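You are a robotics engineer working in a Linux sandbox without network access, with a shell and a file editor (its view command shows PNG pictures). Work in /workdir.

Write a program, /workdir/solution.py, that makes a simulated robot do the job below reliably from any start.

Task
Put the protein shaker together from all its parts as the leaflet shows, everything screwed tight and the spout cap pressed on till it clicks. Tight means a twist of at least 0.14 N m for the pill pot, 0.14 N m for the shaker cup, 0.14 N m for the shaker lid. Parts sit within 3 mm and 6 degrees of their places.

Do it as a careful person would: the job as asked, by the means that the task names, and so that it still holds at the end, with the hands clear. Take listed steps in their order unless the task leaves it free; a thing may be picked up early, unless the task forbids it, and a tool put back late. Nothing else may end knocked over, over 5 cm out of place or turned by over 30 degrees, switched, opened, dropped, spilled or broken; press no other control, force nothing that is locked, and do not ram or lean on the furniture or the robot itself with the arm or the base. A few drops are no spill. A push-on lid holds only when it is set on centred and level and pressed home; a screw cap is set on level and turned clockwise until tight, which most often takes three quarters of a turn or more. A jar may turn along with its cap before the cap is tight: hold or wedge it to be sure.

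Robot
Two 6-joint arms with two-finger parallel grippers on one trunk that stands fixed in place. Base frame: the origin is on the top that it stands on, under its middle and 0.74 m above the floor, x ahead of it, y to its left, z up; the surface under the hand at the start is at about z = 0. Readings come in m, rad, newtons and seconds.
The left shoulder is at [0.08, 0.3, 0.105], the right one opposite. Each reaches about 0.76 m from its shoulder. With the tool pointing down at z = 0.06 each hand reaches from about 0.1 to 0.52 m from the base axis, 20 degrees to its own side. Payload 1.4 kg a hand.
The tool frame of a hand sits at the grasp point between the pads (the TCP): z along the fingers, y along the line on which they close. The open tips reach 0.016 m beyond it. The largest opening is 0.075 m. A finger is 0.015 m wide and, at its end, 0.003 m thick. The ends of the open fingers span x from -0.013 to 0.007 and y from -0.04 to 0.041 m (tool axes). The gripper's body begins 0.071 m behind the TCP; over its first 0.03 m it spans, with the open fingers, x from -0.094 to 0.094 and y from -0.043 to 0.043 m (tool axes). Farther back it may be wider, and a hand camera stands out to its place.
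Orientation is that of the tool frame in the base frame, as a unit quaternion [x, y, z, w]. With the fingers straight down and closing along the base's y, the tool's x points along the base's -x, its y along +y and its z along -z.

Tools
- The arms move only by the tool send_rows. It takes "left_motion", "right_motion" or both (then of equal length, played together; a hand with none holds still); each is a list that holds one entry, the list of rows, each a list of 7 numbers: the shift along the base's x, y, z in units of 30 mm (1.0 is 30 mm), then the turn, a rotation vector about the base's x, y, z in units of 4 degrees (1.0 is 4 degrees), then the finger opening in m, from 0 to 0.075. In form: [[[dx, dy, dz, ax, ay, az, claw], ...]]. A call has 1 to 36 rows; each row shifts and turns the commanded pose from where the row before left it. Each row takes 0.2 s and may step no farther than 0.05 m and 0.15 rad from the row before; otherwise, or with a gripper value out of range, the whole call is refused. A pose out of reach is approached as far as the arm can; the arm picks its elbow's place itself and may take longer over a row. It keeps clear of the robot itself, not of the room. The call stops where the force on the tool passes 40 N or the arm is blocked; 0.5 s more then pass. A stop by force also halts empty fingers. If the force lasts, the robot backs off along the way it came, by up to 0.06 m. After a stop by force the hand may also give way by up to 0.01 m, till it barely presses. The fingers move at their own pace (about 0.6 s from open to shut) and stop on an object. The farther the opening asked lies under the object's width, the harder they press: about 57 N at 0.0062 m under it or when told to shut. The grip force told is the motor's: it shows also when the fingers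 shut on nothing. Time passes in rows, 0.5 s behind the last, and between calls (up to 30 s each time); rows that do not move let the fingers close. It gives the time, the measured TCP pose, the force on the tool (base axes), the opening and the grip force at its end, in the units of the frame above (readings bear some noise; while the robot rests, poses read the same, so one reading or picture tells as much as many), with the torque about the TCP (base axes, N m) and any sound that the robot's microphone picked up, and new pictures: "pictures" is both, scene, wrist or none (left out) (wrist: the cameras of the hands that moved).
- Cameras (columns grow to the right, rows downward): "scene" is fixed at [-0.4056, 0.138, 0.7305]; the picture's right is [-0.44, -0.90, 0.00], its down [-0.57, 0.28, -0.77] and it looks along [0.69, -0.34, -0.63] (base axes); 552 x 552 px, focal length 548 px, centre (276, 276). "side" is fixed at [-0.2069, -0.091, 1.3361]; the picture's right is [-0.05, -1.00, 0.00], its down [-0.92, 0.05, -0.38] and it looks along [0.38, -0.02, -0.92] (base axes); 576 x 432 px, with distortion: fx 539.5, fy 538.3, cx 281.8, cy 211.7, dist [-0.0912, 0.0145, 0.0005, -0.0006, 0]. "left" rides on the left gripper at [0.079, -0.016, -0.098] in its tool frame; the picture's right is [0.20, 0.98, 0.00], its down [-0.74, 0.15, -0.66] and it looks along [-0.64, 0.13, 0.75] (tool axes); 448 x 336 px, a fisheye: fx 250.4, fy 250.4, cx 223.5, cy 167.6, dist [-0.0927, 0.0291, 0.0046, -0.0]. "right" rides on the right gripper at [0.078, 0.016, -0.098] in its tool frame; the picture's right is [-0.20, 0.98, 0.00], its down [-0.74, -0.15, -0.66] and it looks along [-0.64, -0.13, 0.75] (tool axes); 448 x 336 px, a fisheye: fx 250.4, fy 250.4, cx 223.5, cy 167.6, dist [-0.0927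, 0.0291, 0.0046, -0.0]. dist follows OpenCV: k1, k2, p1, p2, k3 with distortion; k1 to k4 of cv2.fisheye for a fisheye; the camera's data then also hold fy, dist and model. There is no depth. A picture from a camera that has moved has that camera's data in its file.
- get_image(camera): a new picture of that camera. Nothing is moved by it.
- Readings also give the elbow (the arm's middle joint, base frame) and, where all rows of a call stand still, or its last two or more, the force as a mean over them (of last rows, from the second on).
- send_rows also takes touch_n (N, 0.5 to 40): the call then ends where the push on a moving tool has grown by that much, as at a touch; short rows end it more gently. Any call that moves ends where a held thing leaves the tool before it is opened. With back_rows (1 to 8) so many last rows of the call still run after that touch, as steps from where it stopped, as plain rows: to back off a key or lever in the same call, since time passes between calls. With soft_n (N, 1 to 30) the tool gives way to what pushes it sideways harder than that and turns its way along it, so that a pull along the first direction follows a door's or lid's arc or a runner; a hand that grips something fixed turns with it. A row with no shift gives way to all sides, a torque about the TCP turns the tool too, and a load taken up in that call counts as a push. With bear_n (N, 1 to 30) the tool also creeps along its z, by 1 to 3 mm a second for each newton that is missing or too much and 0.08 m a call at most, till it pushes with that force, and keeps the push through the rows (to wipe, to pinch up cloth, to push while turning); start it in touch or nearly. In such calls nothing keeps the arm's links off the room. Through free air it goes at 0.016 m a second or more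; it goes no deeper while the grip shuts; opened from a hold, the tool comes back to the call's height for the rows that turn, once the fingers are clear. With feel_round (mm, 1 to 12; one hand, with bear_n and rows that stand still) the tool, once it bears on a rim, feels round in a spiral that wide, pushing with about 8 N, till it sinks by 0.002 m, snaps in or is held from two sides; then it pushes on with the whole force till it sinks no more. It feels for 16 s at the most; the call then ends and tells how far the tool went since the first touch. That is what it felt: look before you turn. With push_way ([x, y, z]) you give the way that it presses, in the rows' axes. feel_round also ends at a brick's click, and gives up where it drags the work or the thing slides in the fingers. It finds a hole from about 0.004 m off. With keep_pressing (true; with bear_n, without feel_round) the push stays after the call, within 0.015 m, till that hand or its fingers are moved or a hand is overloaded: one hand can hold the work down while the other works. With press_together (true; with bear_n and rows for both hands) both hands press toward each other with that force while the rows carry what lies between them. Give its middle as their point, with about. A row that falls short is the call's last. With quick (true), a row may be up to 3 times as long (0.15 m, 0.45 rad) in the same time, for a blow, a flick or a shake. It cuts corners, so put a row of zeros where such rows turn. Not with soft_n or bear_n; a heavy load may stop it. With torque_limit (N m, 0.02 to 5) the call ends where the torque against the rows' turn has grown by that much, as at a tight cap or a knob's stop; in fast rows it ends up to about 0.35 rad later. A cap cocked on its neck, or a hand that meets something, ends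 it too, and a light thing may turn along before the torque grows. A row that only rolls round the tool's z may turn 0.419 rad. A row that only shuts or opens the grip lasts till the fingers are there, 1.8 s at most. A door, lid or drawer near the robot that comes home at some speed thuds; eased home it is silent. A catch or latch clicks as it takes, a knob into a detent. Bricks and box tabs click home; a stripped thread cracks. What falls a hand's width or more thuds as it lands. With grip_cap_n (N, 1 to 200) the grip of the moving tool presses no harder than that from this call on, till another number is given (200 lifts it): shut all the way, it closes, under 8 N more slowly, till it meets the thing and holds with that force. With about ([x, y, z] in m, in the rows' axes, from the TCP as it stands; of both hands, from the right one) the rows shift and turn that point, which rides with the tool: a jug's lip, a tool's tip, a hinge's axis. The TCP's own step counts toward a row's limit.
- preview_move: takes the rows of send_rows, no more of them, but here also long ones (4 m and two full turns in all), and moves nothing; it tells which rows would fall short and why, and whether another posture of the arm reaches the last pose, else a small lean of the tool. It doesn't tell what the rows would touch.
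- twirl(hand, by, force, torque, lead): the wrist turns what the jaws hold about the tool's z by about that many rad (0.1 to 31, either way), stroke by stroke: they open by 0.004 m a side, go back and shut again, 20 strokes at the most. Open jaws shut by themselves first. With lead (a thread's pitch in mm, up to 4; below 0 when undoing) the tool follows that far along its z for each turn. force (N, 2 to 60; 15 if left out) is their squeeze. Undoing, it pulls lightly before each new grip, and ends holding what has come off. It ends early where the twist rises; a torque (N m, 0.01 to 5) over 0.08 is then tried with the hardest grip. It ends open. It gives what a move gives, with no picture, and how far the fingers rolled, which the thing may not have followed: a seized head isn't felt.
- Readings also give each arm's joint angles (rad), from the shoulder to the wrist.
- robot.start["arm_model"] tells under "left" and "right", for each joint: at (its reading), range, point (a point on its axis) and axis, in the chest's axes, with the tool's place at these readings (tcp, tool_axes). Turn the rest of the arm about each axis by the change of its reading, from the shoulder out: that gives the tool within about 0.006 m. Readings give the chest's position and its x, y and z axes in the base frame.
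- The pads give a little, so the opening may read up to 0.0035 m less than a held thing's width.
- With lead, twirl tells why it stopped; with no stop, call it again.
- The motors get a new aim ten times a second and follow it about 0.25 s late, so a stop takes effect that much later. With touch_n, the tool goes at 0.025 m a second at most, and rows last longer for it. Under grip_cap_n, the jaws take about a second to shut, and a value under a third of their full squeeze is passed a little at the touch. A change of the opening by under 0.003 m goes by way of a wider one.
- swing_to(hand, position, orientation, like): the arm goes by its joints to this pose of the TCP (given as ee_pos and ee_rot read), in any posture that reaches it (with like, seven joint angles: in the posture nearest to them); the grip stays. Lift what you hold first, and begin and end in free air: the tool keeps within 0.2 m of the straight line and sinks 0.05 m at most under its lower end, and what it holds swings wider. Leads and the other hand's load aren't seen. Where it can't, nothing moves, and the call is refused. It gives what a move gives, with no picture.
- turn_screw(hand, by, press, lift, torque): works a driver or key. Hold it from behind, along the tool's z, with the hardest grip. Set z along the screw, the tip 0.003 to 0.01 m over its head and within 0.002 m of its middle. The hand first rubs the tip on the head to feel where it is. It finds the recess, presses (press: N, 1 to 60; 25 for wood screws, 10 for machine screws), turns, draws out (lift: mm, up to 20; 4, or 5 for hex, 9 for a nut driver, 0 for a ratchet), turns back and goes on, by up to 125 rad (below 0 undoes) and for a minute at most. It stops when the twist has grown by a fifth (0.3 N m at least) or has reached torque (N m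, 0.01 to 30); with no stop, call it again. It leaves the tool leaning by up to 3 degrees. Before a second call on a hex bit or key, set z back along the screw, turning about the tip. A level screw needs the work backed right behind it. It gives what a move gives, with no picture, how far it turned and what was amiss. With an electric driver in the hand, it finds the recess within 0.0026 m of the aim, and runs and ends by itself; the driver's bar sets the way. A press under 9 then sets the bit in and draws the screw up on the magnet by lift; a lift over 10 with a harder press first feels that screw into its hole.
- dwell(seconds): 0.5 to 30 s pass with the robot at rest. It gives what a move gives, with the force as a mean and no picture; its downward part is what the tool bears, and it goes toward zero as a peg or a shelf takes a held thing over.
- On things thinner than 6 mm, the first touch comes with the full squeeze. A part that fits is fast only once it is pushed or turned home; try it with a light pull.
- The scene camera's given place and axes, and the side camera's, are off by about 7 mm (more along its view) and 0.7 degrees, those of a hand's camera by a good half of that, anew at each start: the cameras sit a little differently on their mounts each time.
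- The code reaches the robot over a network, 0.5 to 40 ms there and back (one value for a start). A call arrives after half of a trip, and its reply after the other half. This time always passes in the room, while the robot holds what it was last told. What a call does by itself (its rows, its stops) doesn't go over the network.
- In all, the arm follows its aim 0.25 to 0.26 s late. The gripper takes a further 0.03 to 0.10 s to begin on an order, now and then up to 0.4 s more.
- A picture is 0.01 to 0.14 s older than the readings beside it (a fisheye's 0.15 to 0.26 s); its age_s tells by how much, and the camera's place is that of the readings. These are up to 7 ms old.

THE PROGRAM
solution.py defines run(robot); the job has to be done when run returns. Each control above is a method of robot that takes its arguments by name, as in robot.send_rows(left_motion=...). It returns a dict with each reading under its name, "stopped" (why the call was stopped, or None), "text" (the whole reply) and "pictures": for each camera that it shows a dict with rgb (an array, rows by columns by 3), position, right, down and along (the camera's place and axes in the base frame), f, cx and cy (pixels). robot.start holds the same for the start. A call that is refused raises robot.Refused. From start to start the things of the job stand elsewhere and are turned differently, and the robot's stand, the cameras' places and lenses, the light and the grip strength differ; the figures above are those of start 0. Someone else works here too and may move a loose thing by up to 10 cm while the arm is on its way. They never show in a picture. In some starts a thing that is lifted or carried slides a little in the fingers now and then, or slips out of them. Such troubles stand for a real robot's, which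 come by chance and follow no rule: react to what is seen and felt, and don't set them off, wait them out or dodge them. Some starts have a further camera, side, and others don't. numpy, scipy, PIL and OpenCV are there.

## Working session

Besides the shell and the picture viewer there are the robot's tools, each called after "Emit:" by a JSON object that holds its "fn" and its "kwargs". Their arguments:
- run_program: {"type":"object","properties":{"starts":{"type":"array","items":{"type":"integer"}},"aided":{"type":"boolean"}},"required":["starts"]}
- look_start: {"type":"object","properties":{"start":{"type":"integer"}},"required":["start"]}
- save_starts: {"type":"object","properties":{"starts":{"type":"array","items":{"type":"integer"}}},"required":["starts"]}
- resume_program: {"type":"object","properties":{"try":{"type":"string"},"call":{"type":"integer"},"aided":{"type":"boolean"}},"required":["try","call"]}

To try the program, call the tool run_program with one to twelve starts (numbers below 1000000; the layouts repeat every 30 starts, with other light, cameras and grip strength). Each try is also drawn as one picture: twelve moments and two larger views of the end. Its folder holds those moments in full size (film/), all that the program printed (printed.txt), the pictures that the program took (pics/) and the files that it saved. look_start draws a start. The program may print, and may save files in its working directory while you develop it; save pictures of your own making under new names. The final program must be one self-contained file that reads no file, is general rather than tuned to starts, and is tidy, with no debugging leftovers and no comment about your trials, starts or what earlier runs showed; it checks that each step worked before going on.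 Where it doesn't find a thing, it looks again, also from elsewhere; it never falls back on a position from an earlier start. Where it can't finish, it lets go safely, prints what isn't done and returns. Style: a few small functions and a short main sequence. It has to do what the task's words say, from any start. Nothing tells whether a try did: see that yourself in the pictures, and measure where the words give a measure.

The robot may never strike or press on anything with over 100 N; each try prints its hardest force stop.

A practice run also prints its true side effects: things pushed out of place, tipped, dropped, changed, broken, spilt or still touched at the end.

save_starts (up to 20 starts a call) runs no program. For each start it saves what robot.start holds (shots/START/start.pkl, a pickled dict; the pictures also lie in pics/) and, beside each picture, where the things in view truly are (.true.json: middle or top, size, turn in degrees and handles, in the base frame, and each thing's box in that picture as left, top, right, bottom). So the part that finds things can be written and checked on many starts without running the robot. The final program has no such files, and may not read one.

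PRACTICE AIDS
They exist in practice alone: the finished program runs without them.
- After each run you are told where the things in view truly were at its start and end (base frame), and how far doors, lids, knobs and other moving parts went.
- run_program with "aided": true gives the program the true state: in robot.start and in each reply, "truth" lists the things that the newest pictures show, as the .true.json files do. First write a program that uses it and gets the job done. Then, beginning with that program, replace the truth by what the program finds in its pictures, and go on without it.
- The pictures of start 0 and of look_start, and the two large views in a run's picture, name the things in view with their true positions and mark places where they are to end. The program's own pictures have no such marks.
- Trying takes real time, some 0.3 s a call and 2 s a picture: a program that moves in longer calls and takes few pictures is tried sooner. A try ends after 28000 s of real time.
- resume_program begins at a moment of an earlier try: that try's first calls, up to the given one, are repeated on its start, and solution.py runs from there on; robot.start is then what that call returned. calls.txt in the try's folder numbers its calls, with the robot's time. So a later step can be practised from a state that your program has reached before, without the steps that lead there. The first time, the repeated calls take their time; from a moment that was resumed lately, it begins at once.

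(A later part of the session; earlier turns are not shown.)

View /workdir/v/b.png

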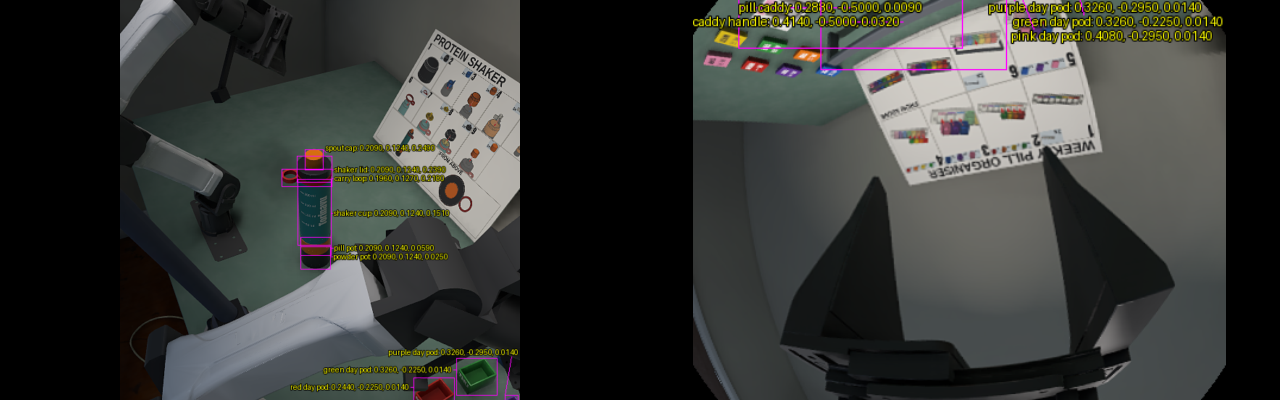

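```bash
cd /workdir && ls && wc -l src/*.py
```

```text
__pycache__
bear.py
bear2.py
bear3.py
build.sh
bundle.py
cal.pkl
cal.py
cal2.py
col.py
dbg.py
det.py
det2.py
dims.py
dry.sh
ed.py
ekf.py
fake.py
fingers.py
hd.py
hyst.py
models.py
off.pkl
old
ov.py
pics
replay.py
room.py
runs
sc.py
shots
solution.py
src
start0
stiff.py
t.py
tools.py
v
why.py
whylib.py
  174 src/1_geometry.py
   55 src/2_parts.py
  178 src/3_vision.py
  138 src/4_finding.py
  151 src/5_arm.py
  321 src/6_bench.py
  532 src/7_task.py
   33 src/aided.py
   47 src/dev.py
  245 src/old_task.py
   11 src/x.py
   12 src/y.py
    7 src/z.py
 1904 total
```

```bash
cd /workdir && cat src/1_geometry.py src/2_parts.py
```

```text
"""Puts a protein shaker together with two arms. Lengths are in m and poses are 4 x 4 matrices."""
from collections import namedtuple
from contextlib import contextmanager
from functools import cached_property

import cv2
import numpy as np
from numpy.linalg import inv, norm
from scipy.sparse.csgraph import dijkstra
from scipy.spatial import ConvexHull
from scipy.spatial.distance import cdist
from scipy.spatial.transform import Rotation

X, Y, Z = range(3)
MM, DEG = 0.001, np.pi / 180


class Trouble(Exception):
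    """A step did not go as it should."""


# ---------------------------------------------------------------- geometry

def turn(axis, angle):
    T = np.zeros(np.shape(angle) + (4, 4)) + np.eye(4)
    i, j = (axis + 1) % 3, (axis + 2) % 3
    T[..., i, i] = T[..., j, j] = np.cos(angle)
    T[..., j, i], T[..., i, j] = np.sin(angle), -np.sin(angle)
    return T


def shift(x=0.0, y=0.0, z=0.0):
    T = np.zeros(np.broadcast(x, y, z).shape + (4, 4)) + np.eye(4)
    T[..., X, 3], T[..., Y, 3], T[..., Z, 3] = x, y, z
    return T


def frame(position, axes):
    T = shift(*position)
    T[:3, :3] = axes
    return T


def nudge(twist, pivot):
    """The motion that turns about a pivot by twist[3:] and shifts by twist[:3]."""
    return frame(pivot + twist[:3], Rotation.from_rotvec(twist[3:]).as_matrix()) @ shift(*-pivot)


def difference(A, B):
    """The shift and the rotation vector that lead from pose A to pose B."""
    return np.r_[B[:3, 3] - A[:3, 3], Rotation.from_matrix(B[:3, :3] @ A[:3, :3].T).as_rotvec()]


def apply(T, points):
    return points @ np.swapaxes(T[..., :3, :3], -1, -2) + (T[..., None, :3, 3] if T.ndim > 2 else T[:3, 3])


def heading(T):
    """Where the x axis of a pose points, seen from above."""
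    return np.arctan2(-T[..., X, Y], T[..., Y, Y])


def upright(T):
    return shift(*T[:3, 3]) @ turn(Z, heading(T))


def grid(*axes):
    return np.stack(np.meshgrid(*axes, indexing='ij'), -1).reshape(-1, len(axes))


class Shape:
    """A solid of upright tubes (r in, r out, z0, z1, x) and boxes (pose, low corner, high corner)."""

    def __init__(self, tubes=(), boxes=()):
        self.tubes, self.boxes = np.reshape(tubes, (-1, 5)), list(boxes)
        rims = [(side, radii[side], round(z, 9), x) for *radii, z0, z1, x in self.tubes
                for side in (0, 1) for z in (z0, z1)]
        self.rims = [rim[1:] for rim in rims if rim[1] and rims.count(rim) == 1]

    def hides(self, points, eye, gap):
        """Whether the solid, shrunk by the gap, lies between each point and the eye."""
        d = np.where(np.abs(eye - points) < 1e-9, 1e-9, eye - points)
        hit = np.zeros(len(points), bool)
        for r0, r1, z0, z1, x in self.tubes:
            ends = (np.array([[z0 + gap], [z1 - gap]]) - points[:, Z]) / d[:, Z]
            t0, t1 = np.maximum(ends.min(0), 0), np.minimum(ends.max(0), 1)
            a = points[:, :2] - [x, 0]
            nearest = np.clip(-(a * d[:, :2]).sum(1) / (d[:, :2]**2).sum(1), t0, t1)
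            first, last, least = (norm(a + t[:, None] * d[:, :2], axis=1) for t in (t0, t1, nearest))
            hit |= (t0 < t1) & (least < r1 - gap) & (np.maximum(first, last) > r0 + gap * (r0 > 0))
        for T, low, high in self.boxes:
            ends = (np.array([[low + gap], [high - gap]]) - apply(inv(T), points)) / (d @ T[:3, :3] + 1e-12)
            hit |= np.maximum(ends.min(0).max(1), 0) < np.minimum(ends.max(0).min(1), 1)
        return hit

    def lines(self, eye, step):
        """Points and tangents along all rims, corners and outlines, as seen from the eye."""
        found = []
        for r, z, x in self.rims:
            a = np.linspace(0, 2 * np.pi, int(2 * np.pi * r / step) + 4, endpoint=False)
            found.append((np.c_[x + r * np.cos(a), r * np.sin(a), z + 0 * a], np.c_[-np.sin(a), np.cos(a), 0 * a]))
        for _, r1, z0, z1, x in self.tubes:
            far = np.hypot(eye[X] - x, eye[Y])
            for side in (-1, 1) if far > r1 else ():
                a = np.arctan2(eye[Y], eye[X] - x) + side * np.arccos(r1 / far)
                found.append(line(*(np.array([x + r1 * np.cos(a), r1 * np.sin(a), z]) for z in (z0, z1)), step))
        for T, low, high in self.boxes:
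            for axis, u, v in np.ndindex(3, 2, 2):
                ends = [np.where(np.roll([end, u, v], axis), high, low) for end in (0, 1)]
                found.append(line(*apply(T, np.array(ends)), step))
        return map(np.vstack, zip(*found))


def line(a, b, step):
    """Points and tangents along a straight edge."""
    n = int(norm(b - a) / step) + 1
    return a + np.outer((np.arange(n) + 0.5) / n, b - a), np.tile((b - a) / norm(b - a), (n, 1))


def solid(tubes, fins=()):
    """A shape from sizes in mm: tubes (r in, r out, z0, z1[, x]) and fins (degrees, r0, r1, half width, z0, z1)."""
    return Shape([np.array((tube + (0,))[:5]) * MM for tube in tubes],
                 [(turn(Z, a * DEG), np.array([r0, -w, z0]) * MM, np.array([r1, w, z1]) * MM)
                  for a, r0, r1, w, z0, z1 in fins])


# ---------------------------------------------------------------- kinematics

AXES = (Z, Y, Y, Y, X, Z)
LINKS = shift(np.array([0.02, 0, -0.06, 0, 0, 0.044]), 0, np.array([0, 0.264, 0.245, 0.0738, 0, 0.1668]))
LOWEST = np.array([-2.5, -1.0, 0.3, -1.536, -1.536, -2.059])
HIGHEST = np.array([2.5, 2.059, 3.054, 1.536, 1.536, 2.059])
LEVERS = np.array([1, 1, 1, 0.6, 0.6, 0.5])
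OPEN = 0.075

# The outline of a finger in the tool frame, y counted from its inner face.
FINGER = np.array([(7.3, 21.2, -44.9), (7.4, 7.4, -12), (7.2, 5.9, -3.2), (7.2, 2.8, 14.7), (7.3, 0.4, 17.3),
                   (-6.1, -0.3, 13.4), (-44.9, 1.9, -30)]) * MM

# Balls (x, y, z, radius) that cover a finger, the rest of the right hand, and the links by their joints' frames.
FINGER_BALLS = np.array([(1, 2, 9, 7), (-4, 3, -5, 11), (-22, 4, -24, 13), (-1, 10, -30, 12), (-44, 5, -47, 15),
                         (-8, 12, -55, 16), (-68, 5, -66, 13)]) * MM
HAND_BALLS = np.array([(x, y, z, r) for x, z, r in ((-85, -80, 18), (-5, -83, 14)) for y in (-30, 0, 30)]
                      + [(-44, 0, -105, 36), (-44, 0, -140, 34), (79, 16, -98, 20), (92, 18, -114, 20),
                         (45, 10, -122, 20), (5, 0, -125, 24)]) * MM
LINK_BALLS = {1: np.array([(0, 0, z, 42) for z in (80, 140, 200, 264)]) * MM,
              2: np.array([(-45, 0, 0, 55)] + [(-60, 0, z, 36) for z in (50, 98, 147, 196, 245)]) * MM,
              3: np.array([(0, 0, 74, 36), (-50, 0, 66, 40)]) * MM}
BODY = len(HAND_BALLS) + sum(map(len, LINK_BALLS.values()))


def chain(q, base):
    """The frames of the six joints and, last, of the tool."""
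    frames, T = [], base
    for k, axis in enumerate(AXES):
        frames.append(T @ turn(axis, q[..., k]))
        T = frames[-1] @ LINKS[k]
    return frames + [T]


def angles(T, base):
    """The joint angles that put the tool at a pose; NaN where it is too far."""
    wrist = inv(base) @ T @ inv(LINKS[5])
    yaw = np.arctan2(wrist[..., Y, 3], wrist[..., X, 3])
    M = inv(LINKS[0]) @ turn(Z, -yaw) @ wrist
    pitch = (np.arctan2(M[..., X, Z], M[..., Z, Z]) + 1) % (2 * np.pi) - 1
    r, z = M[..., X, 3] - LINKS[3, Z, 3] * np.sin(pitch), M[..., Z, 3] - LINKS[3, Z, 3] * np.cos(pitch)
    upper, fore, crank = LINKS[1, Z, 3], norm(LINKS[2, :3, 3]), np.arctan2(-LINKS[2, X, 3], LINKS[2, Z, 3])
    cos = (r**2 + z**2 - upper**2 - fore**2) / (2 * upper * fore)
    bend = np.arccos(np.where(np.abs(cos) < 1, cos, np.nan))
    lift = np.arctan2(r, z) - np.arctan2(fore * np.sin(bend), upper + fore * cos)
    return np.stack([yaw, lift, bend + crank, pitch - lift - bend - crank,
                     -np.arcsin(M[..., Y, Z]), np.arctan2(M[..., Y, X], M[..., Y, Y])], -1)


# ---------------------------------------------------------------- the parts, in the leaflet's order

ROUND = np.arange(-180, 180, 15)


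class Part:
    """A part standing upright. Sizes are given in mm and angles in degrees.

    seat: height of its foot in the finished shaker. grip: x, height and width of where it is held.
    sides: the headings that the hand may have against it. tilts: how far the hand may lean.
    coloured: the height from which it has its colour."""

    def __init__(self, name, colour, shape, seat, grip, sides=ROUND, tilts=(0, 15, 30), coloured=0):
        self.name, self.colour, self.shape, self.seat, self.coloured = name, colour, shape, seat * MM, coloured * MM
        self.grip_x, self.grip_z, self.width = np.array(grip) * MM
        self.sides, self.tilts = np.array(sides) * DEG, np.array(tilts) * DEG
        self.radius = max([shape.tubes[0, 1]] + [high[X] for _, _, high in shape.boxes])
        self.reach = max(self.radius, (shape.tubes[:, 1] + shape.tubes[:, 4]).max())
        self.round = not shape.boxes and not shape.tubes[:, 4].any()
        self.height = max([shape.tubes[:, 3].max()] + [high[Z] for _, _, high in shape.boxes])


POWDER_POT = Part('powder pot', 'black', solid([(23.1, 28.8, 0, 39.2), (23.1, 24.3, 39.2, 48.7), (0, 23.1, 0, 2.7)]),
                  0, (0, 34, 58))
SCOOP = Part('scoop', 'blue', solid([(15.7, 17.9, 0, 20.3), (0, 15.7, 0, 1.2)], [(0, 15.3, 17.3, 5.9, 20.3, 41.7)]),
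             4, (16, 50, 12), sides=(0, 180), tilts=(0, 15))
PILL_POT = Part('pill pot', 'orange', solid([(22.9, 29, 0, 27.9), (22.9, 24.4, 27.9, 37.4), (0, 22.9, 0, 11.8)]),
                40, (0, 22, 58), tilts=(0, 15))
DIVIDER = Part('divider', 'white', solid([(0, 6, 0, 23.7)], [(a, 6, 21.8, 1.2, 0, 12.9) for a in (0, 120, 240)]),
               51.5, (0, 32.5, 12), tilts=(0, 15))
CUP = Part('cup', 'teal', solid([(23.2, 28.8, 0, 144.2), (23.2, 24.6, 144.2, 162), (20.3, 23.2, 150.6, 153.6)]),
           68, (0, 128, 58), tilts=(20, 30, 40, 50))
LOOP = Part('carry loop', 'red', solid([(25.8, 29.6, 0, 7), (10.6, 14.6, 0, 7, 41.4)]),
            212, (0, 19.5, 59), sides=(-30, -15, 0, 15, 30, 150, 165, 180, 195, 210), tilts=(30, 38, 45))
GRID = Part('mixing grid', 'yellow', solid([(19.1, 22.2, 0, 4.3), (0, 5.7, 0, 19)]),
            221.4, (0, 25.5, 11.5), tilts=(30, 38, 45))
LID = Part('lid', 'black', solid([(8.8, 28.9, 0, 13.8), (8.8, 10.5, 13.8, 31.5)]), 220, (0, 35, 22), tilts=(34, 40, 47))
CAP = Part('spout cap', 'orange', solid([(0, 14.9, 0, 18.9)]), 234, (0, 24, 30), tilts=(34, 40, 47))
PARTS = [POWDER_POT, SCOOP, PILL_POT, DIVIDER, CUP, LOOP, GRID, LID, CAP]
SCREWED = (PILL_POT, CUP, LID)


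def stack(parts):
    """The first parts put together, as one round part that is held by the last of its vessels."""
    tubes = np.vstack([part.shape.tubes + [0, 0, part.seat, part.seat, 0] for part in parts if part is not SCOOP])
    top = [part for part in parts if part in (POWDER_POT, PILL_POT, CUP)][-1]
    grip = np.array([0, top.seat + top.grip_z, top.width]) / MM
    return Part('shaker', top.colour, Shape(tubes[tubes[:, 4] == 0]), 0, grip, tilts=top.tilts / DEG, coloured=top.seat / MM)


def grasps(x, z, sides, tilt):
    """Poses of the tool on an upright thing, with the lowest bit of the pads on its middle."""
    return shift(x) @ turn(Z, sides) @ shift(0.002 - 0.012 * np.sin(tilt), 0, z) @ turn(Y, np.pi - tilt)
```

```bash
cd /workdir && cat src/7_task.py
```

```text
# ---------------------------------------------------------------- choosing how to do a step

Plan = namedtuple('Plan', 'room arm tilt side')
Hold = namedtuple('Hold', 'room pose')
ENOUGH, AMPLE, HOVER = 0.004, 0.02, 0.02

# Where the other hand holds the shaker while a part is screwed on: heights on it in mm, each with the hand's lean.
# On the table there is room for that only under the lid.
HOLDS = {LID: [(100, 75), (115, 85)]}
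HOLDS_ALOFT = {PILL_POT: [(15, 80), (15, 90)], CUP: [(25, 77), (25, 87)]}


def rise(part):
    """How far above its grip the open hand is clear of a part."""
    return max(part.height - part.grip_z + 0.035, 0.045)


def gape(part):
    return min(part.width + 0.018, OPEN)


def bearing_of(arm, pose):
    return np.arctan2(*(pose - arm.base)[[Y, X], 3])


def roomiest(arm, poses, rooms):
    """Which of some poses of the hand has room and points the most nearly away from the shoulder."""
    swing = np.abs(np.angle(np.exp(1j * (heading(poses) - bearing_of(arm, poses[0])))))
    return np.argmax(np.minimum(rooms, AMPLE) - 0.003 * swing)


def room_from_above(bench, arm, poses, part, skip, height):
    """The room that the hand has at poses of a grip on a part, and on its way down to them."""
    q = arm.solve(np.stack([poses, shift(z=height) @ poses]))
    return bench.room(arm, q, gape(part), skip, other=bench.other(arm).rest).min(0)


def best_pick(bench, arm, part, tilt):
    poses = bench.pose(part) @ grasps(part.grip_x, part.grip_z, part.sides, tilt)
    rooms = room_from_above(bench, arm, poses, part, [part], rise(part))
    k = roomiest(arm, poses, rooms)
    return Plan(rooms[k], arm, tilt, part.sides[k])


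def seat_of(bench, part):
    return bench.pose(bench.shaker)[:3, 3] + [0, 0, part.seat]


def clearance(bench, part):
    """How far over its seat a part is carried."""
    return bench.shaker.height + HOVER - part.seat


def seat_rooms(bench, arm, part, grip):
    """Poses of the hand as it holds a part on the shaker, and the room at each; to screw it, over a short stroke."""
    poses = shift(*seat_of(bench, part)) @ turn(Z, ROUND * DEG) @ grip
    rooms = room_from_above(bench, arm, poses, part, [part, bench.shaker], clearance(bench, part))
    return poses, np.min([np.roll(rooms, k) for k in range(-2, 3)], 0) if part in SCREWED else rooms


def drawn_back(pose):
    return shift(-0.06 * np.cos(heading(pose)), -0.06 * np.sin(heading(pose)), 0.015) @ pose


def best_hold(bench, arm, foot, ways, skip):
    """How a hand had best hold the shaker from the side, with the shaker's foot at a point."""
    sides = bearing_of(arm, shift(*foot)) + np.arange(-50, 51, 10) * DEG
    poses = np.concatenate([shift(*foot) @ grasps(0, z * MM, sides, tilt * DEG) for z, tilt in ways])
    q = arm.solve(np.stack([poses, drawn_back(poses)]))
    rooms = bench.room(arm, q, skip=skip, floor=-0.01, other=bench.other(arm).rest).min(0)
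    k = roomiest(arm, poses, rooms)
    return Hold(rooms[k], poses[k])


def plan(bench, part):
    """The arm and the grip that leave the most room for bringing a part to the shaker, and the room without fetching."""
    plans, at_shaker, foot = [Plan(-1, None, 0, 0)], -1, bench.pose(bench.shaker)[:3, 3]
    for arm in bench.arms:
        holding = best_hold(bench, bench.other(arm), foot, HOLDS[part], [part, bench.shaker]).room if part in HOLDS else 1
        for tilt in part.tilts if holding > 0 else ():
            seating = min(seat_rooms(bench, arm, part, grasps(0, part.grip_z, 0, tilt))[1].max(), holding)
            if seating > 0:
                pick = best_pick(bench, arm, part, tilt)
                plans.append(pick._replace(room=min(seating, pick.room, AMPLE) - 0.008 * (tilt - part.tilts[0])))
                at_shaker = max(at_shaker, seating)
    return max(plans, key=lambda p: p.room), at_shaker


@contextmanager
def supposing(bench):
    """Whatever is noted in this block is forgotten at its end."""
    kept = bench.shaker, dict(bench.standing), bench.state.copy(), bench.doubt.copy()
    try:
        yield
    finally:
        bench.shaker, bench.standing, bench.state[:], bench.doubt = kept


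def site_worth(bench):
    """How well the steps that are left could be done with the shaker where it is; below 0 if one could not."""
    worth = 0.2
    for k in range(bench.done, len(PARTS)):
        best, at_shaker = plan(bench, PARTS[k])
        if at_shaker < ENOUGH:
            return -1
        worth += max(best.room, -0.02)
        del bench.standing[PARTS[k]], bench.standing[bench.shaker]
        bench.shaker = stack(PARTS[:k + 1])
        bench.standing[bench.shaker] = 0.0
    return worth


def free_spots(bench, part):
    """Places on the bare table with room for a part and the fingers round it."""
    spots = grid(np.arange(0.12, 0.5, 0.03), np.arange(-0.36, 0.37, 0.03), [0.0])
    clear = bench.surroundings.distance(spots + [0, 0, 0.02])
    for other in set(bench.standing) - {part}:
        posts = bench.footprint(other)
        clear = np.minimum(clear, (cdist(spots[:, :2], posts[:, :2]) - posts[:, 3]).min(1))
    return spots[clear > part.reach + 0.025]


def best_spot(bench, arm, part, grip, worth):
    """The worth of the best place for a part that an arm holds with a grip, and the part's pose there."""
    places = shift(*free_spots(bench, part).T)[:, None] @ turn(Z, ROUND * DEG)
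    options = [(-1, None)]
    for poses, rooms in zip(places, room_from_above(bench, arm, places @ grip, part, [part], rise(part))):
        k = roomiest(arm, poses @ grip, rooms)
        if rooms[k] > ENOUGH:
            with supposing(bench):
                bench.note(part, poses[k], 0.01)
                options.append((worth(bench) + 0.1 * min(rooms[k] - AMPLE, 0), poses[k]))
    return max(options, key=lambda option: option[0])


def best_stroke(bench, arm, foot, lift, post):
    """The worth of the best stroke in which a hand can turn its load about a point, and its first and last heading.

    Midway in the stroke, the hand has to have room to lift the load. The other hand is at its post."""
    sides = bearing_of(arm, shift(*foot)) + np.arange(120, -121, -5) * DEG
    q = arm.solve(shift(z=np.array([0, THREAD, lift]))[:, None] @ carry(arm, foot, sides))
    rooms = bench.room(arm, q, gape(arm.load), [bench.shaker, arm.load], other=bench.other(arm).solve(post))
    low, high = rooms[:2].min(0), np.minimum(rooms[2], 0.015)
    return max((0.002 * n + 2 * min(low[k - n:k + n + 1].min(), high[k]) - 2e-5 * abs(k - 24), sides[k - n], sides[k + n])
               for k in range(2, 47) for n in range(2, min(k, 48 - k, 15) + 1))


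# ---------------------------------------------------------------- handling

def sight(bench, view, part, pose, spread, others=()):
    seen = fit(view, part.shape, pose, spread, bench.hiding([part]) + list(others), lean=0.03)
    if seen.score < 0.2:
        raise Trouble(f'the {part.name} is not seen where it should be')
    return seen


def displaced(view, seen, pose):
    """How far a thing is seen off a pose: across the line of sight, which is sure, and along it, which is less so."""
    point = np.array([0, 0, seen.height])
    moved, ray = apply(seen.pose, point) - apply(pose, point), apply(seen.pose, point) - view.eye
    along = ray * (moved @ ray) / (ray @ ray)
    return moved - along, along


def sight_load(bench, arm, trust=0.0):
    """Measures how the load sits in the hand, and gives the picture. Its distance counts in full only if it has slid."""
    view = arm.view()
    pose = arm.pose @ arm.held
    seen = fit(view, arm.load.shape, pose, 0.006, bench.hiding([]), lean=0.03)
    if seen.score < 0.25:
        return view
    (across, along), change = displaced(view, seen, pose), inv(pose) @ seen.pose
    slid = norm(across) > 0.0025 or change[Z, Z] < np.cos(4 * DEG)
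    pose = seen.pose if slid else shift(*(across + trust * along)) @ pose @ turn(Z, heading(change))
    note_load(arm, seen, across, along, change, slid)
    arm.held = inv(arm.pose) @ pose
    return view


def point_seen(view, seen, height):
    """A point on the axis of a thing that was seen, and how unsure it is."""
    point = apply(seen.pose, np.array([0, 0, height]))
    ray, lever = point - view.eye, height - seen.height
    J = np.c_[np.eye(3), [0, -lever, 0], [lever, 0, 0]]
    return point, J @ seen.doubt @ J.T + np.outer(ray, ray) * 0.012**2 + np.eye(3) * (0.001 * norm(ray))**2


def off_seat(bench, part, pose, seat, views):
    """How far a part is off its seat, and how unsure that is, from the pictures that show it and the shaker.

    The pose and the seat are first guesses."""
    guess, others = pose[:3, 3] - seat, bench.hiding([bench.shaker])
    weight, total = np.eye(3) / 0.01**2, np.zeros(3)
    for view in views:
        shaker = fit(view, bench.shaker.shape, bench.pose(bench.shaker), 0.012, others + [(part.shape, pose)], lean=0.02)
        if shaker.score > 0.2:
            axis, doubt = point_seen(view, shaker, part.seat + guess[Z])
            there = frame(axis + guess * [1, 1, 0], pose[:3, :3])
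            seen = fit(view, part.shape, there, 0.006, others + [(bench.shaker.shape, shaker.pose)], lean=0.02)
            if seen.score > 0.2:
                foot, more = point_seen(view, seen, 0)
                weight, total = weight + inv(doubt + more), total + inv(doubt + more) @ (foot - there[:3, 3])
                note_eye(view, shaker, seen, guess + foot - there[:3, 3])
    return guess + inv(weight) @ total, inv(weight)


def watch(bench, eye, point):
    """Puts a hand where its camera sees a point from another side than that of the other hand, which will come down."""
    arm = bench.other(eye)
    side, tilt, far = grid(ROUND * DEG, np.array([15, 30, 42, 55]) * DEG, [0.19, 0.23, 0.28, 0.35, 0.45]).T
    cameras = turn(Z, side) @ turn(Y, np.pi - tilt) @ frame(np.zeros(3), eye.mount[:3, :3]) @ shift(z=-far)
    q, rays = eye.solve(shift(*point) @ cameras @ inv(eye.mount)), cameras[:, :3, Z]
    lowest = arm.solve(shift(z=-clearance(bench, arm.load)) @ arm.pose)
    room = np.min([bench.room(eye, q, other=other) for other in (arm.q, np.where(np.isnan(lowest), arm.q, lowest))], 0)
    centres, radii = arm.balls(arm.q, arm.load.width, [arm.load])
    centres = centres - point - [0, 0, HOVER - 0.003]
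    along = np.clip(rays @ centres.T, -far[:, None], 0)
    clear = (norm(centres - along[..., None] * rays[:, None], axis=-1) - radii).min(1)
    for shape, pose in bench.hiding([bench.shaker]):
        clear[shape.hides(apply(inv(pose), point - far[:, None] * rays), apply(inv(pose), point), -0.015)] = -1
    own = point - (arm.pose @ arm.mount)[:3, 3]
    worth = norm(np.cross(rays, own / norm(own)), axis=1) / far * ramp(clear, -0.015, 0.015) + 0.1
    k = np.argmax(worth * ramp(room, 0.008, 0.025))
    print('watch', np.degrees([side[k], tilt[k]]), far[k], 'worth %.1f room %.3f clear %.3f' % (worth[k], room[k], clear[k]))
    if room[k] > 0.008:
        eye.opening = OPEN
        travel(bench, eye, chain(q[k], eye.base)[-1])


def reach_for(bench, part, choice):
    """Brings the open hand over a part and looks. Tells whether the part is as it was thought to be."""
    arm, before = choice.arm, bench.pose(part)
    park(bench, bench.other(arm))
    arm.opening = gape(part)
    travel(bench, arm, shift(z=rise(part)) @ before @ grasps(part.grip_x, part.grip_z, choice.side, choice.tilt))
    if part not in bench.measure(arm.view(), near=0.25):
        search(bench, [part], 2)
        return False
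    change = difference(before, bench.pose(part))
    return norm(change[:3]) < 0.012 and (abs(change[5]) < 10 * DEG or part is DIVIDER)


def close_on(arm, part, force=200):
    arm.grip(0, force)
    if not -0.005 < arm.read('width') - part.width < 0.0025:
        raise Trouble(f'the fingers missed the {part.name}')


def pick(bench, part, choice):
    """Grips the part that the hand is over, and lifts it."""
    arm, pose = choice.arm, bench.pose(part)
    side = heading(arm.pose) - heading(pose) if len(part.sides) == len(ROUND) else choice.side
    grip = pose @ grasps(part.grip_x, part.grip_z, side, choice.tilt)
    arm.glide(shift(z=rise(part) - 0.012) @ grip, rest=0)
    arm.glide(grip, pace=0.4)
    close_on(arm, part)
    arm.load, arm.held = part, inv(arm.pose) @ pose
    del bench.standing[part]
    arm.glide(shift(z=rise(part)) @ grip, pace=0.4)
    sight_load(bench, arm, trust=0.3)


def let_go(arm, height, gap=0.014):
    part, arm.load = arm.load, None
    arm.grip(part.width + gap)
    arm.glide(shift(z=height) @ arm.target, pace=0.4)


def set_down(bench, arm, place):
    part, foot, side = arm.load, place[:3, 3], heading(place @ inv(arm.held))
    travel(bench, arm, carry(arm, foot + [0, 0, rise(part)], side))
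    sight_load(bench, arm)
    arm.glide(carry(arm, foot + [0, 0, 0.007], side), pace=0.4, rest=0)
    arm.glide(carry(arm, foot - [0, 0, 0.001], side), pace=0.1)
    bench.note(part, arm.pose @ arm.held, 0.003)
    let_go(arm, rise(part))
    bench.measure(arm.view(), near=0.25)


def relocate(bench, part, worth):
    """Moves a part, with whichever arm can, to the spot that is worth the most. Tells whether there is one."""
    choices = [best_pick(bench, arm, part, tilt * DEG) for arm in bench.arms for tilt in (0, 15, 30, 45)]
    for choice in sorted(choices, key=lambda c: 0.01 * c.tilt - min(c.room, AMPLE)):
        if choice.room > 0:
            value, place = best_spot(bench, choice.arm, part, grasps(part.grip_x, part.grip_z, choice.side, choice.tilt), worth)
            if value > ENOUGH:
                if reach_for(bench, part, choice):
                    pick(bench, part, choice)
                    set_down(bench, choice.arm, place)
                return True
    return False


def fetch(bench, part):
    """Picks a part up with an arm that can bring it to the shaker, after moving things if there is none."""
    for _ in range(8):
        choice, at_shaker = plan(bench, part)
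        if choice.room > ENOUGH / 2:
            if reach_for(bench, part, choice):
                pick(bench, part, choice)
                return choice
        elif at_shaker > ENOUGH or not relocate(bench, bench.shaker, site_worth):
            near = sorted(bench.standing, key=lambda other: norm((bench.pose(other) - bench.pose(part))[:3, 3]) - other.height)
            if not any(relocate(bench, other, lambda b: plan(b, part)[0].room) for other in [part] + near[:3]):
                break
    raise Trouble(f'no way to bring the {part.name} to the shaker')


def take_hold(bench, arm, pose, where, others):
    """Grips the shaker from the side, going by a close look at it."""
    arm.opening = OPEN
    travel(bench, arm, drawn_back(pose))
    seen, point = sight(bench, arm.view(), bench.shaker, where, 0.012, others).pose, np.array([0, 0, (pose - where)[Z, 3]])
    pose = shift(*(apply(seen, point) - apply(where, point))) @ pose
    arm.glide(drawn_back(pose), rest=0)
    arm.glide(pose, pace=0.3)
    close_on(arm, bench.shaker, HOLDING)


def give_up_hold(arm):
    arm.grip(OPEN)
    arm.glide(drawn_back(arm.target), pace=0.4)


# ---------------------------------------------------------------- the steps

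PITCH, THREAD = 0.003, 0.0045
HOLDING, TIGHT = 20, 0.3


def measure_seat(bench, arm, seat):
    """The seat as an arm has to aim its load at it, and how far the load is off, by the cameras of both hands."""
    views = sight_load(bench, arm), bench.other(arm).view()
    pose = arm.pose @ arm.held
    off, doubt = off_seat(bench, arm.load, pose, seat, views)
    trace(f'sd {np.sqrt(np.diag(doubt)) * 1e3}', arm, arm.load, off)
    if np.trace(doubt) > 0.01**2:
        raise Trouble(f'the {arm.load.name} is not seen over the shaker')
    return pose[:3, 3] - off, off


def line_up(bench, arm, side, rim):
    """Brings the load in line with the shaker and just over its rim. Gives the seat."""
    seat = seat_of(bench, arm.load)
    for height in (0.016, 0.008, 0.003, 0.003, 0.003, 0.003):
        arm.home_in(carry(arm, seat + [0, 0, rim + height], side))
        seat, off = measure_seat(bench, arm, seat)
        if height < 0.005 and norm(off[:2]) < 0.0006:
            break
    return seat


def lower(bench, arm, side, height):
    """Lines the load up and lowers it to a height over its seat; again if it is seen to catch on the rim."""
    rim = bench.shaker.height - arm.load.seat
    watch(bench, bench.other(arm), seat_of(bench, arm.load) + [0, 0, rim])
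    for _ in range(3):
        seat, past = line_up(bench, arm, side, rim), max(rim - 0.005, height)
        for level in (rim + 0.001, past):
            arm.home_in(carry(arm, seat + [0, 0, level], side), (1, 1, 0), pace=0.1)
        _, off = measure_seat(bench, arm, seat)
        if off[Z] < past + 0.0025 and (arm.pose @ arm.held)[Z, Z] > np.cos(4 * DEG):
            arm.home_in(carry(arm, seat + [0, 0, height], side), (1, 1, 0), pace=0.1)
            trace('lowered', arm, arm.load, np.array([0, 0, height]))
            return seat
        arm.glide(shift(z=HOVER) @ arm.target, pace=0.3)
    raise Trouble(f'the {arm.load.name} does not go on')


def built(bench):
    """Counts the next part as one with the shaker."""
    before, bench.done = bench.shaker, bench.done + 1
    bench.shaker = stack(PARTS[:bench.done])
    bench.standing[bench.shaker] = bench.standing.pop(before)


def hover(bench, arm, side):
    travel(bench, arm, carry(arm, seat_of(bench, arm.load) + [0, 0, clearance(bench, arm.load)], side))


def bring(bench, part):
    """Fetches a part and holds it over the shaker. Gives the arm and its hand's heading."""
    arm = fetch(bench, part).arm
    poses, rooms = seat_rooms(bench, arm, part, inv(arm.held))
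    side = heading(poses[roomiest(arm, poses, rooms)])
    hover(bench, arm, side)
    return arm, side


def check_seated(bench, part, turned=0.0):
    seat = seat_of(bench, part)
    off, doubt = off_seat(bench, part, shift(*seat) @ turn(Z, turned), seat, [arm.view() for arm in bench.arms])
    trace(f'seated sd {np.sqrt(np.diag(doubt)) * 1e3}', bench.arms[0], part, off)


def insert(bench, part):
    """Lays a loose part in or on the shaker. The scoop is let go where the fingers would meet the rim."""
    arm, side = bring(bench, part)
    lower(bench, arm, side, 0.015 if part is SCOOP else 0)
    turned = heading(arm.pose @ arm.held)
    let_go(arm, clearance(bench, part), 0.008)
    check_seated(bench, part, turned)
    built(bench)


def press_on(bench, part):
    arm, side = bring(bench, part)
    seat = lower(bench, arm, side, 0.004)
    for push in (8, 16, 24, 32):
        arm.glide(carry(arm, seat, side), pace=0.1, push=push)
        clicked = 'click' in arm.reply['text']
        measure_seat(bench, arm, seat)
        if clicked:
            break
    arm.glide(arm.target)
    let_go(arm, clearance(bench, part))
    check_seated(bench, part)
    built(bench)


def swivel(arm, foot, start, end, sink=0.0, **options):
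    """Turns the load about the upright through its foot, and sinks meanwhile."""
    share = np.linspace(0, 1, 30)
    poses = carry(arm, foot - np.outer(share, [0, 0, sink]), start + share * (end - start))
    arm.follow(angles(poses, arm.base), **options)


def wind(arm, ratchet, foot, stroke, most, depth, push):
    """Turns the load clockwise in strokes, down its thread, till it is tight or has gone round by most.

    The hand named as ratchet lets go on the way back. Tells whether the twist rose."""
    start, force = np.mean(stroke), 200 if ratchet is arm else HOLDING
    while True:
        end = max(stroke[1], start - most)
        sink = min(PITCH * (start - end) / (2 * np.pi), depth)
        try:
            swivel(arm, foot, start, end, sink, push=push, pace=0.5, torque_limit=TIGHT)
        except Trouble as e:
            print('STOP', e, 'left', np.degrees(most), np.degrees(start - heading(arm.pose)))
            trace('stop', arm, arm.load, np.zeros(3))
            return True
        trace('stroke', arm, arm.load, np.zeros(3))
        most, depth, foot = most - (start - end), depth - sink, foot - [0, 0, sink]
        arm.glide(arm.target, rest=0)
        if most < 0.05:
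            return False
        ratchet.grip(gape(arm.load))
        start = stroke[0]
        swivel(arm, foot, end, start)
        close_on(ratchet, arm.load, force)


def start_thread(bench, part):
    """Sets a part on its thread, and has the other hand hold the shaker if it can. Gives the arm, the foot and the stroke."""
    arm = fetch(bench, part).arm
    helper, where = bench.other(arm), bench.pose(bench.shaker)
    post = best_hold(bench, helper, where[:3, 3], HOLDS[part], [part, bench.shaker]).pose if part in HOLDS else helper.pose
    _, *stroke = best_stroke(bench, arm, seat_of(bench, part), clearance(bench, part), post)
    print('stroke', _, np.degrees(stroke), 'post', np.degrees(heading(post)))
    hover(bench, arm, np.mean(stroke))
    seat = lower(bench, arm, np.mean(stroke), THREAD)
    if part in HOLDS:
        take_hold(bench, helper, post, where, [(part.shape, arm.pose @ arm.held)])
    else:
        travel(bench, helper, post)
    return arm, seat + [0, 0, THREAD], stroke


def screw_on(bench, part):
    """Screws a part on tight while the other hand holds the shaker."""
    arm, foot, stroke = start_thread(bench, part)
    if not wind(arm, arm, foot, stroke, 800 * DEG, THREAD, 5):
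        raise Trouble(f'the {part.name} does not get tight')
    let_go(arm, clearance(bench, part))
    give_up_hold(bench.other(arm))
    check_seated(bench, part)
    built(bench)


def run_down(bench, part):
    """Screws a part most of the way on, pressing the shaker to the table so that it does not turn along."""
    arm, foot, stroke = start_thread(bench, part)
    wind(arm, arm, foot, stroke, 480 * DEG, THREAD, 12)
    built(bench)
    del bench.standing[bench.shaker]
    arm.load, arm.held = bench.shaker, arm.held @ shift(z=-part.seat)


def best_aloft(bench, arm, part):
    """Where in the air the shaker had best be held for both hands: its foot, the other hand's grip and the stroke."""
    helper, here, ways = bench.other(arm), (arm.pose @ arm.held)[:3, 3], []
    for foot in grid(np.arange(0.15, 0.45, 0.03), np.arange(-0.15, 0.16, 0.03), [0.06, 0.08, 0.095, 0.11]):
        hold = best_hold(bench, helper, foot, HOLDS_ALOFT[part], [bench.shaker])
        if hold.room > ENOUGH:
            worth, *stroke = best_stroke(bench, arm, foot, 0.01, hold.pose)
            ways.append((worth + min(hold.room, AMPLE) - 0.03 * norm(foot - here) - 0.1 * foot[Z], foot, hold.pose, stroke))
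    print('aloft', *[x if k == 0 else x * 1e3 if k == 1 else np.degrees(heading(x) if k == 2 else x) for k, x in enumerate(max(ways, key=lambda way: way[0]))])
    return max(ways, key=lambda way: way[0])[1:]


def tighten(bench, part):
    """Lifts the shaker by a part that is run down, holds it by its foot with the other hand, and turns it tight."""
    arm = next(arm for arm in bench.arms if arm.load)
    helper = bench.other(arm)
    park(bench, helper)
    foot, hold, stroke = best_aloft(bench, arm, part)
    value, place = best_spot(bench, arm, bench.shaker, inv(arm.held), site_worth)
    print('site', value, place[:2, 3] * 1e3)
    arm.glide(shift(z=0.05) @ arm.target, pace=0.3)
    sight_load(bench, arm)
    travel(bench, arm, carry(arm, foot, np.mean(stroke)))
    take_hold(bench, helper, hold, shift(*foot), [])
    if not wind(arm, helper, foot, stroke, 540 * DEG, 0, 0):
        raise Trouble(f'the {part.name} does not get tight')
    give_up_hold(helper)
    park(bench, helper)
    set_down(bench, arm, place)


STEPS = [(insert, SCOOP), (run_down, PILL_POT), (tighten, PILL_POT), (insert, DIVIDER), (run_down, CUP), (tighten, CUP),
         (insert, LOOP), (insert, GRID), (screw_on, LID), (press_on, CAP)]


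def run(robot):
    bench = Bench(robot)
    survey(bench)
    for step, part in STEPS:
        print('==', part.name)
        step(bench, part)
    for arm in bench.arms:
        park(bench, arm)
```

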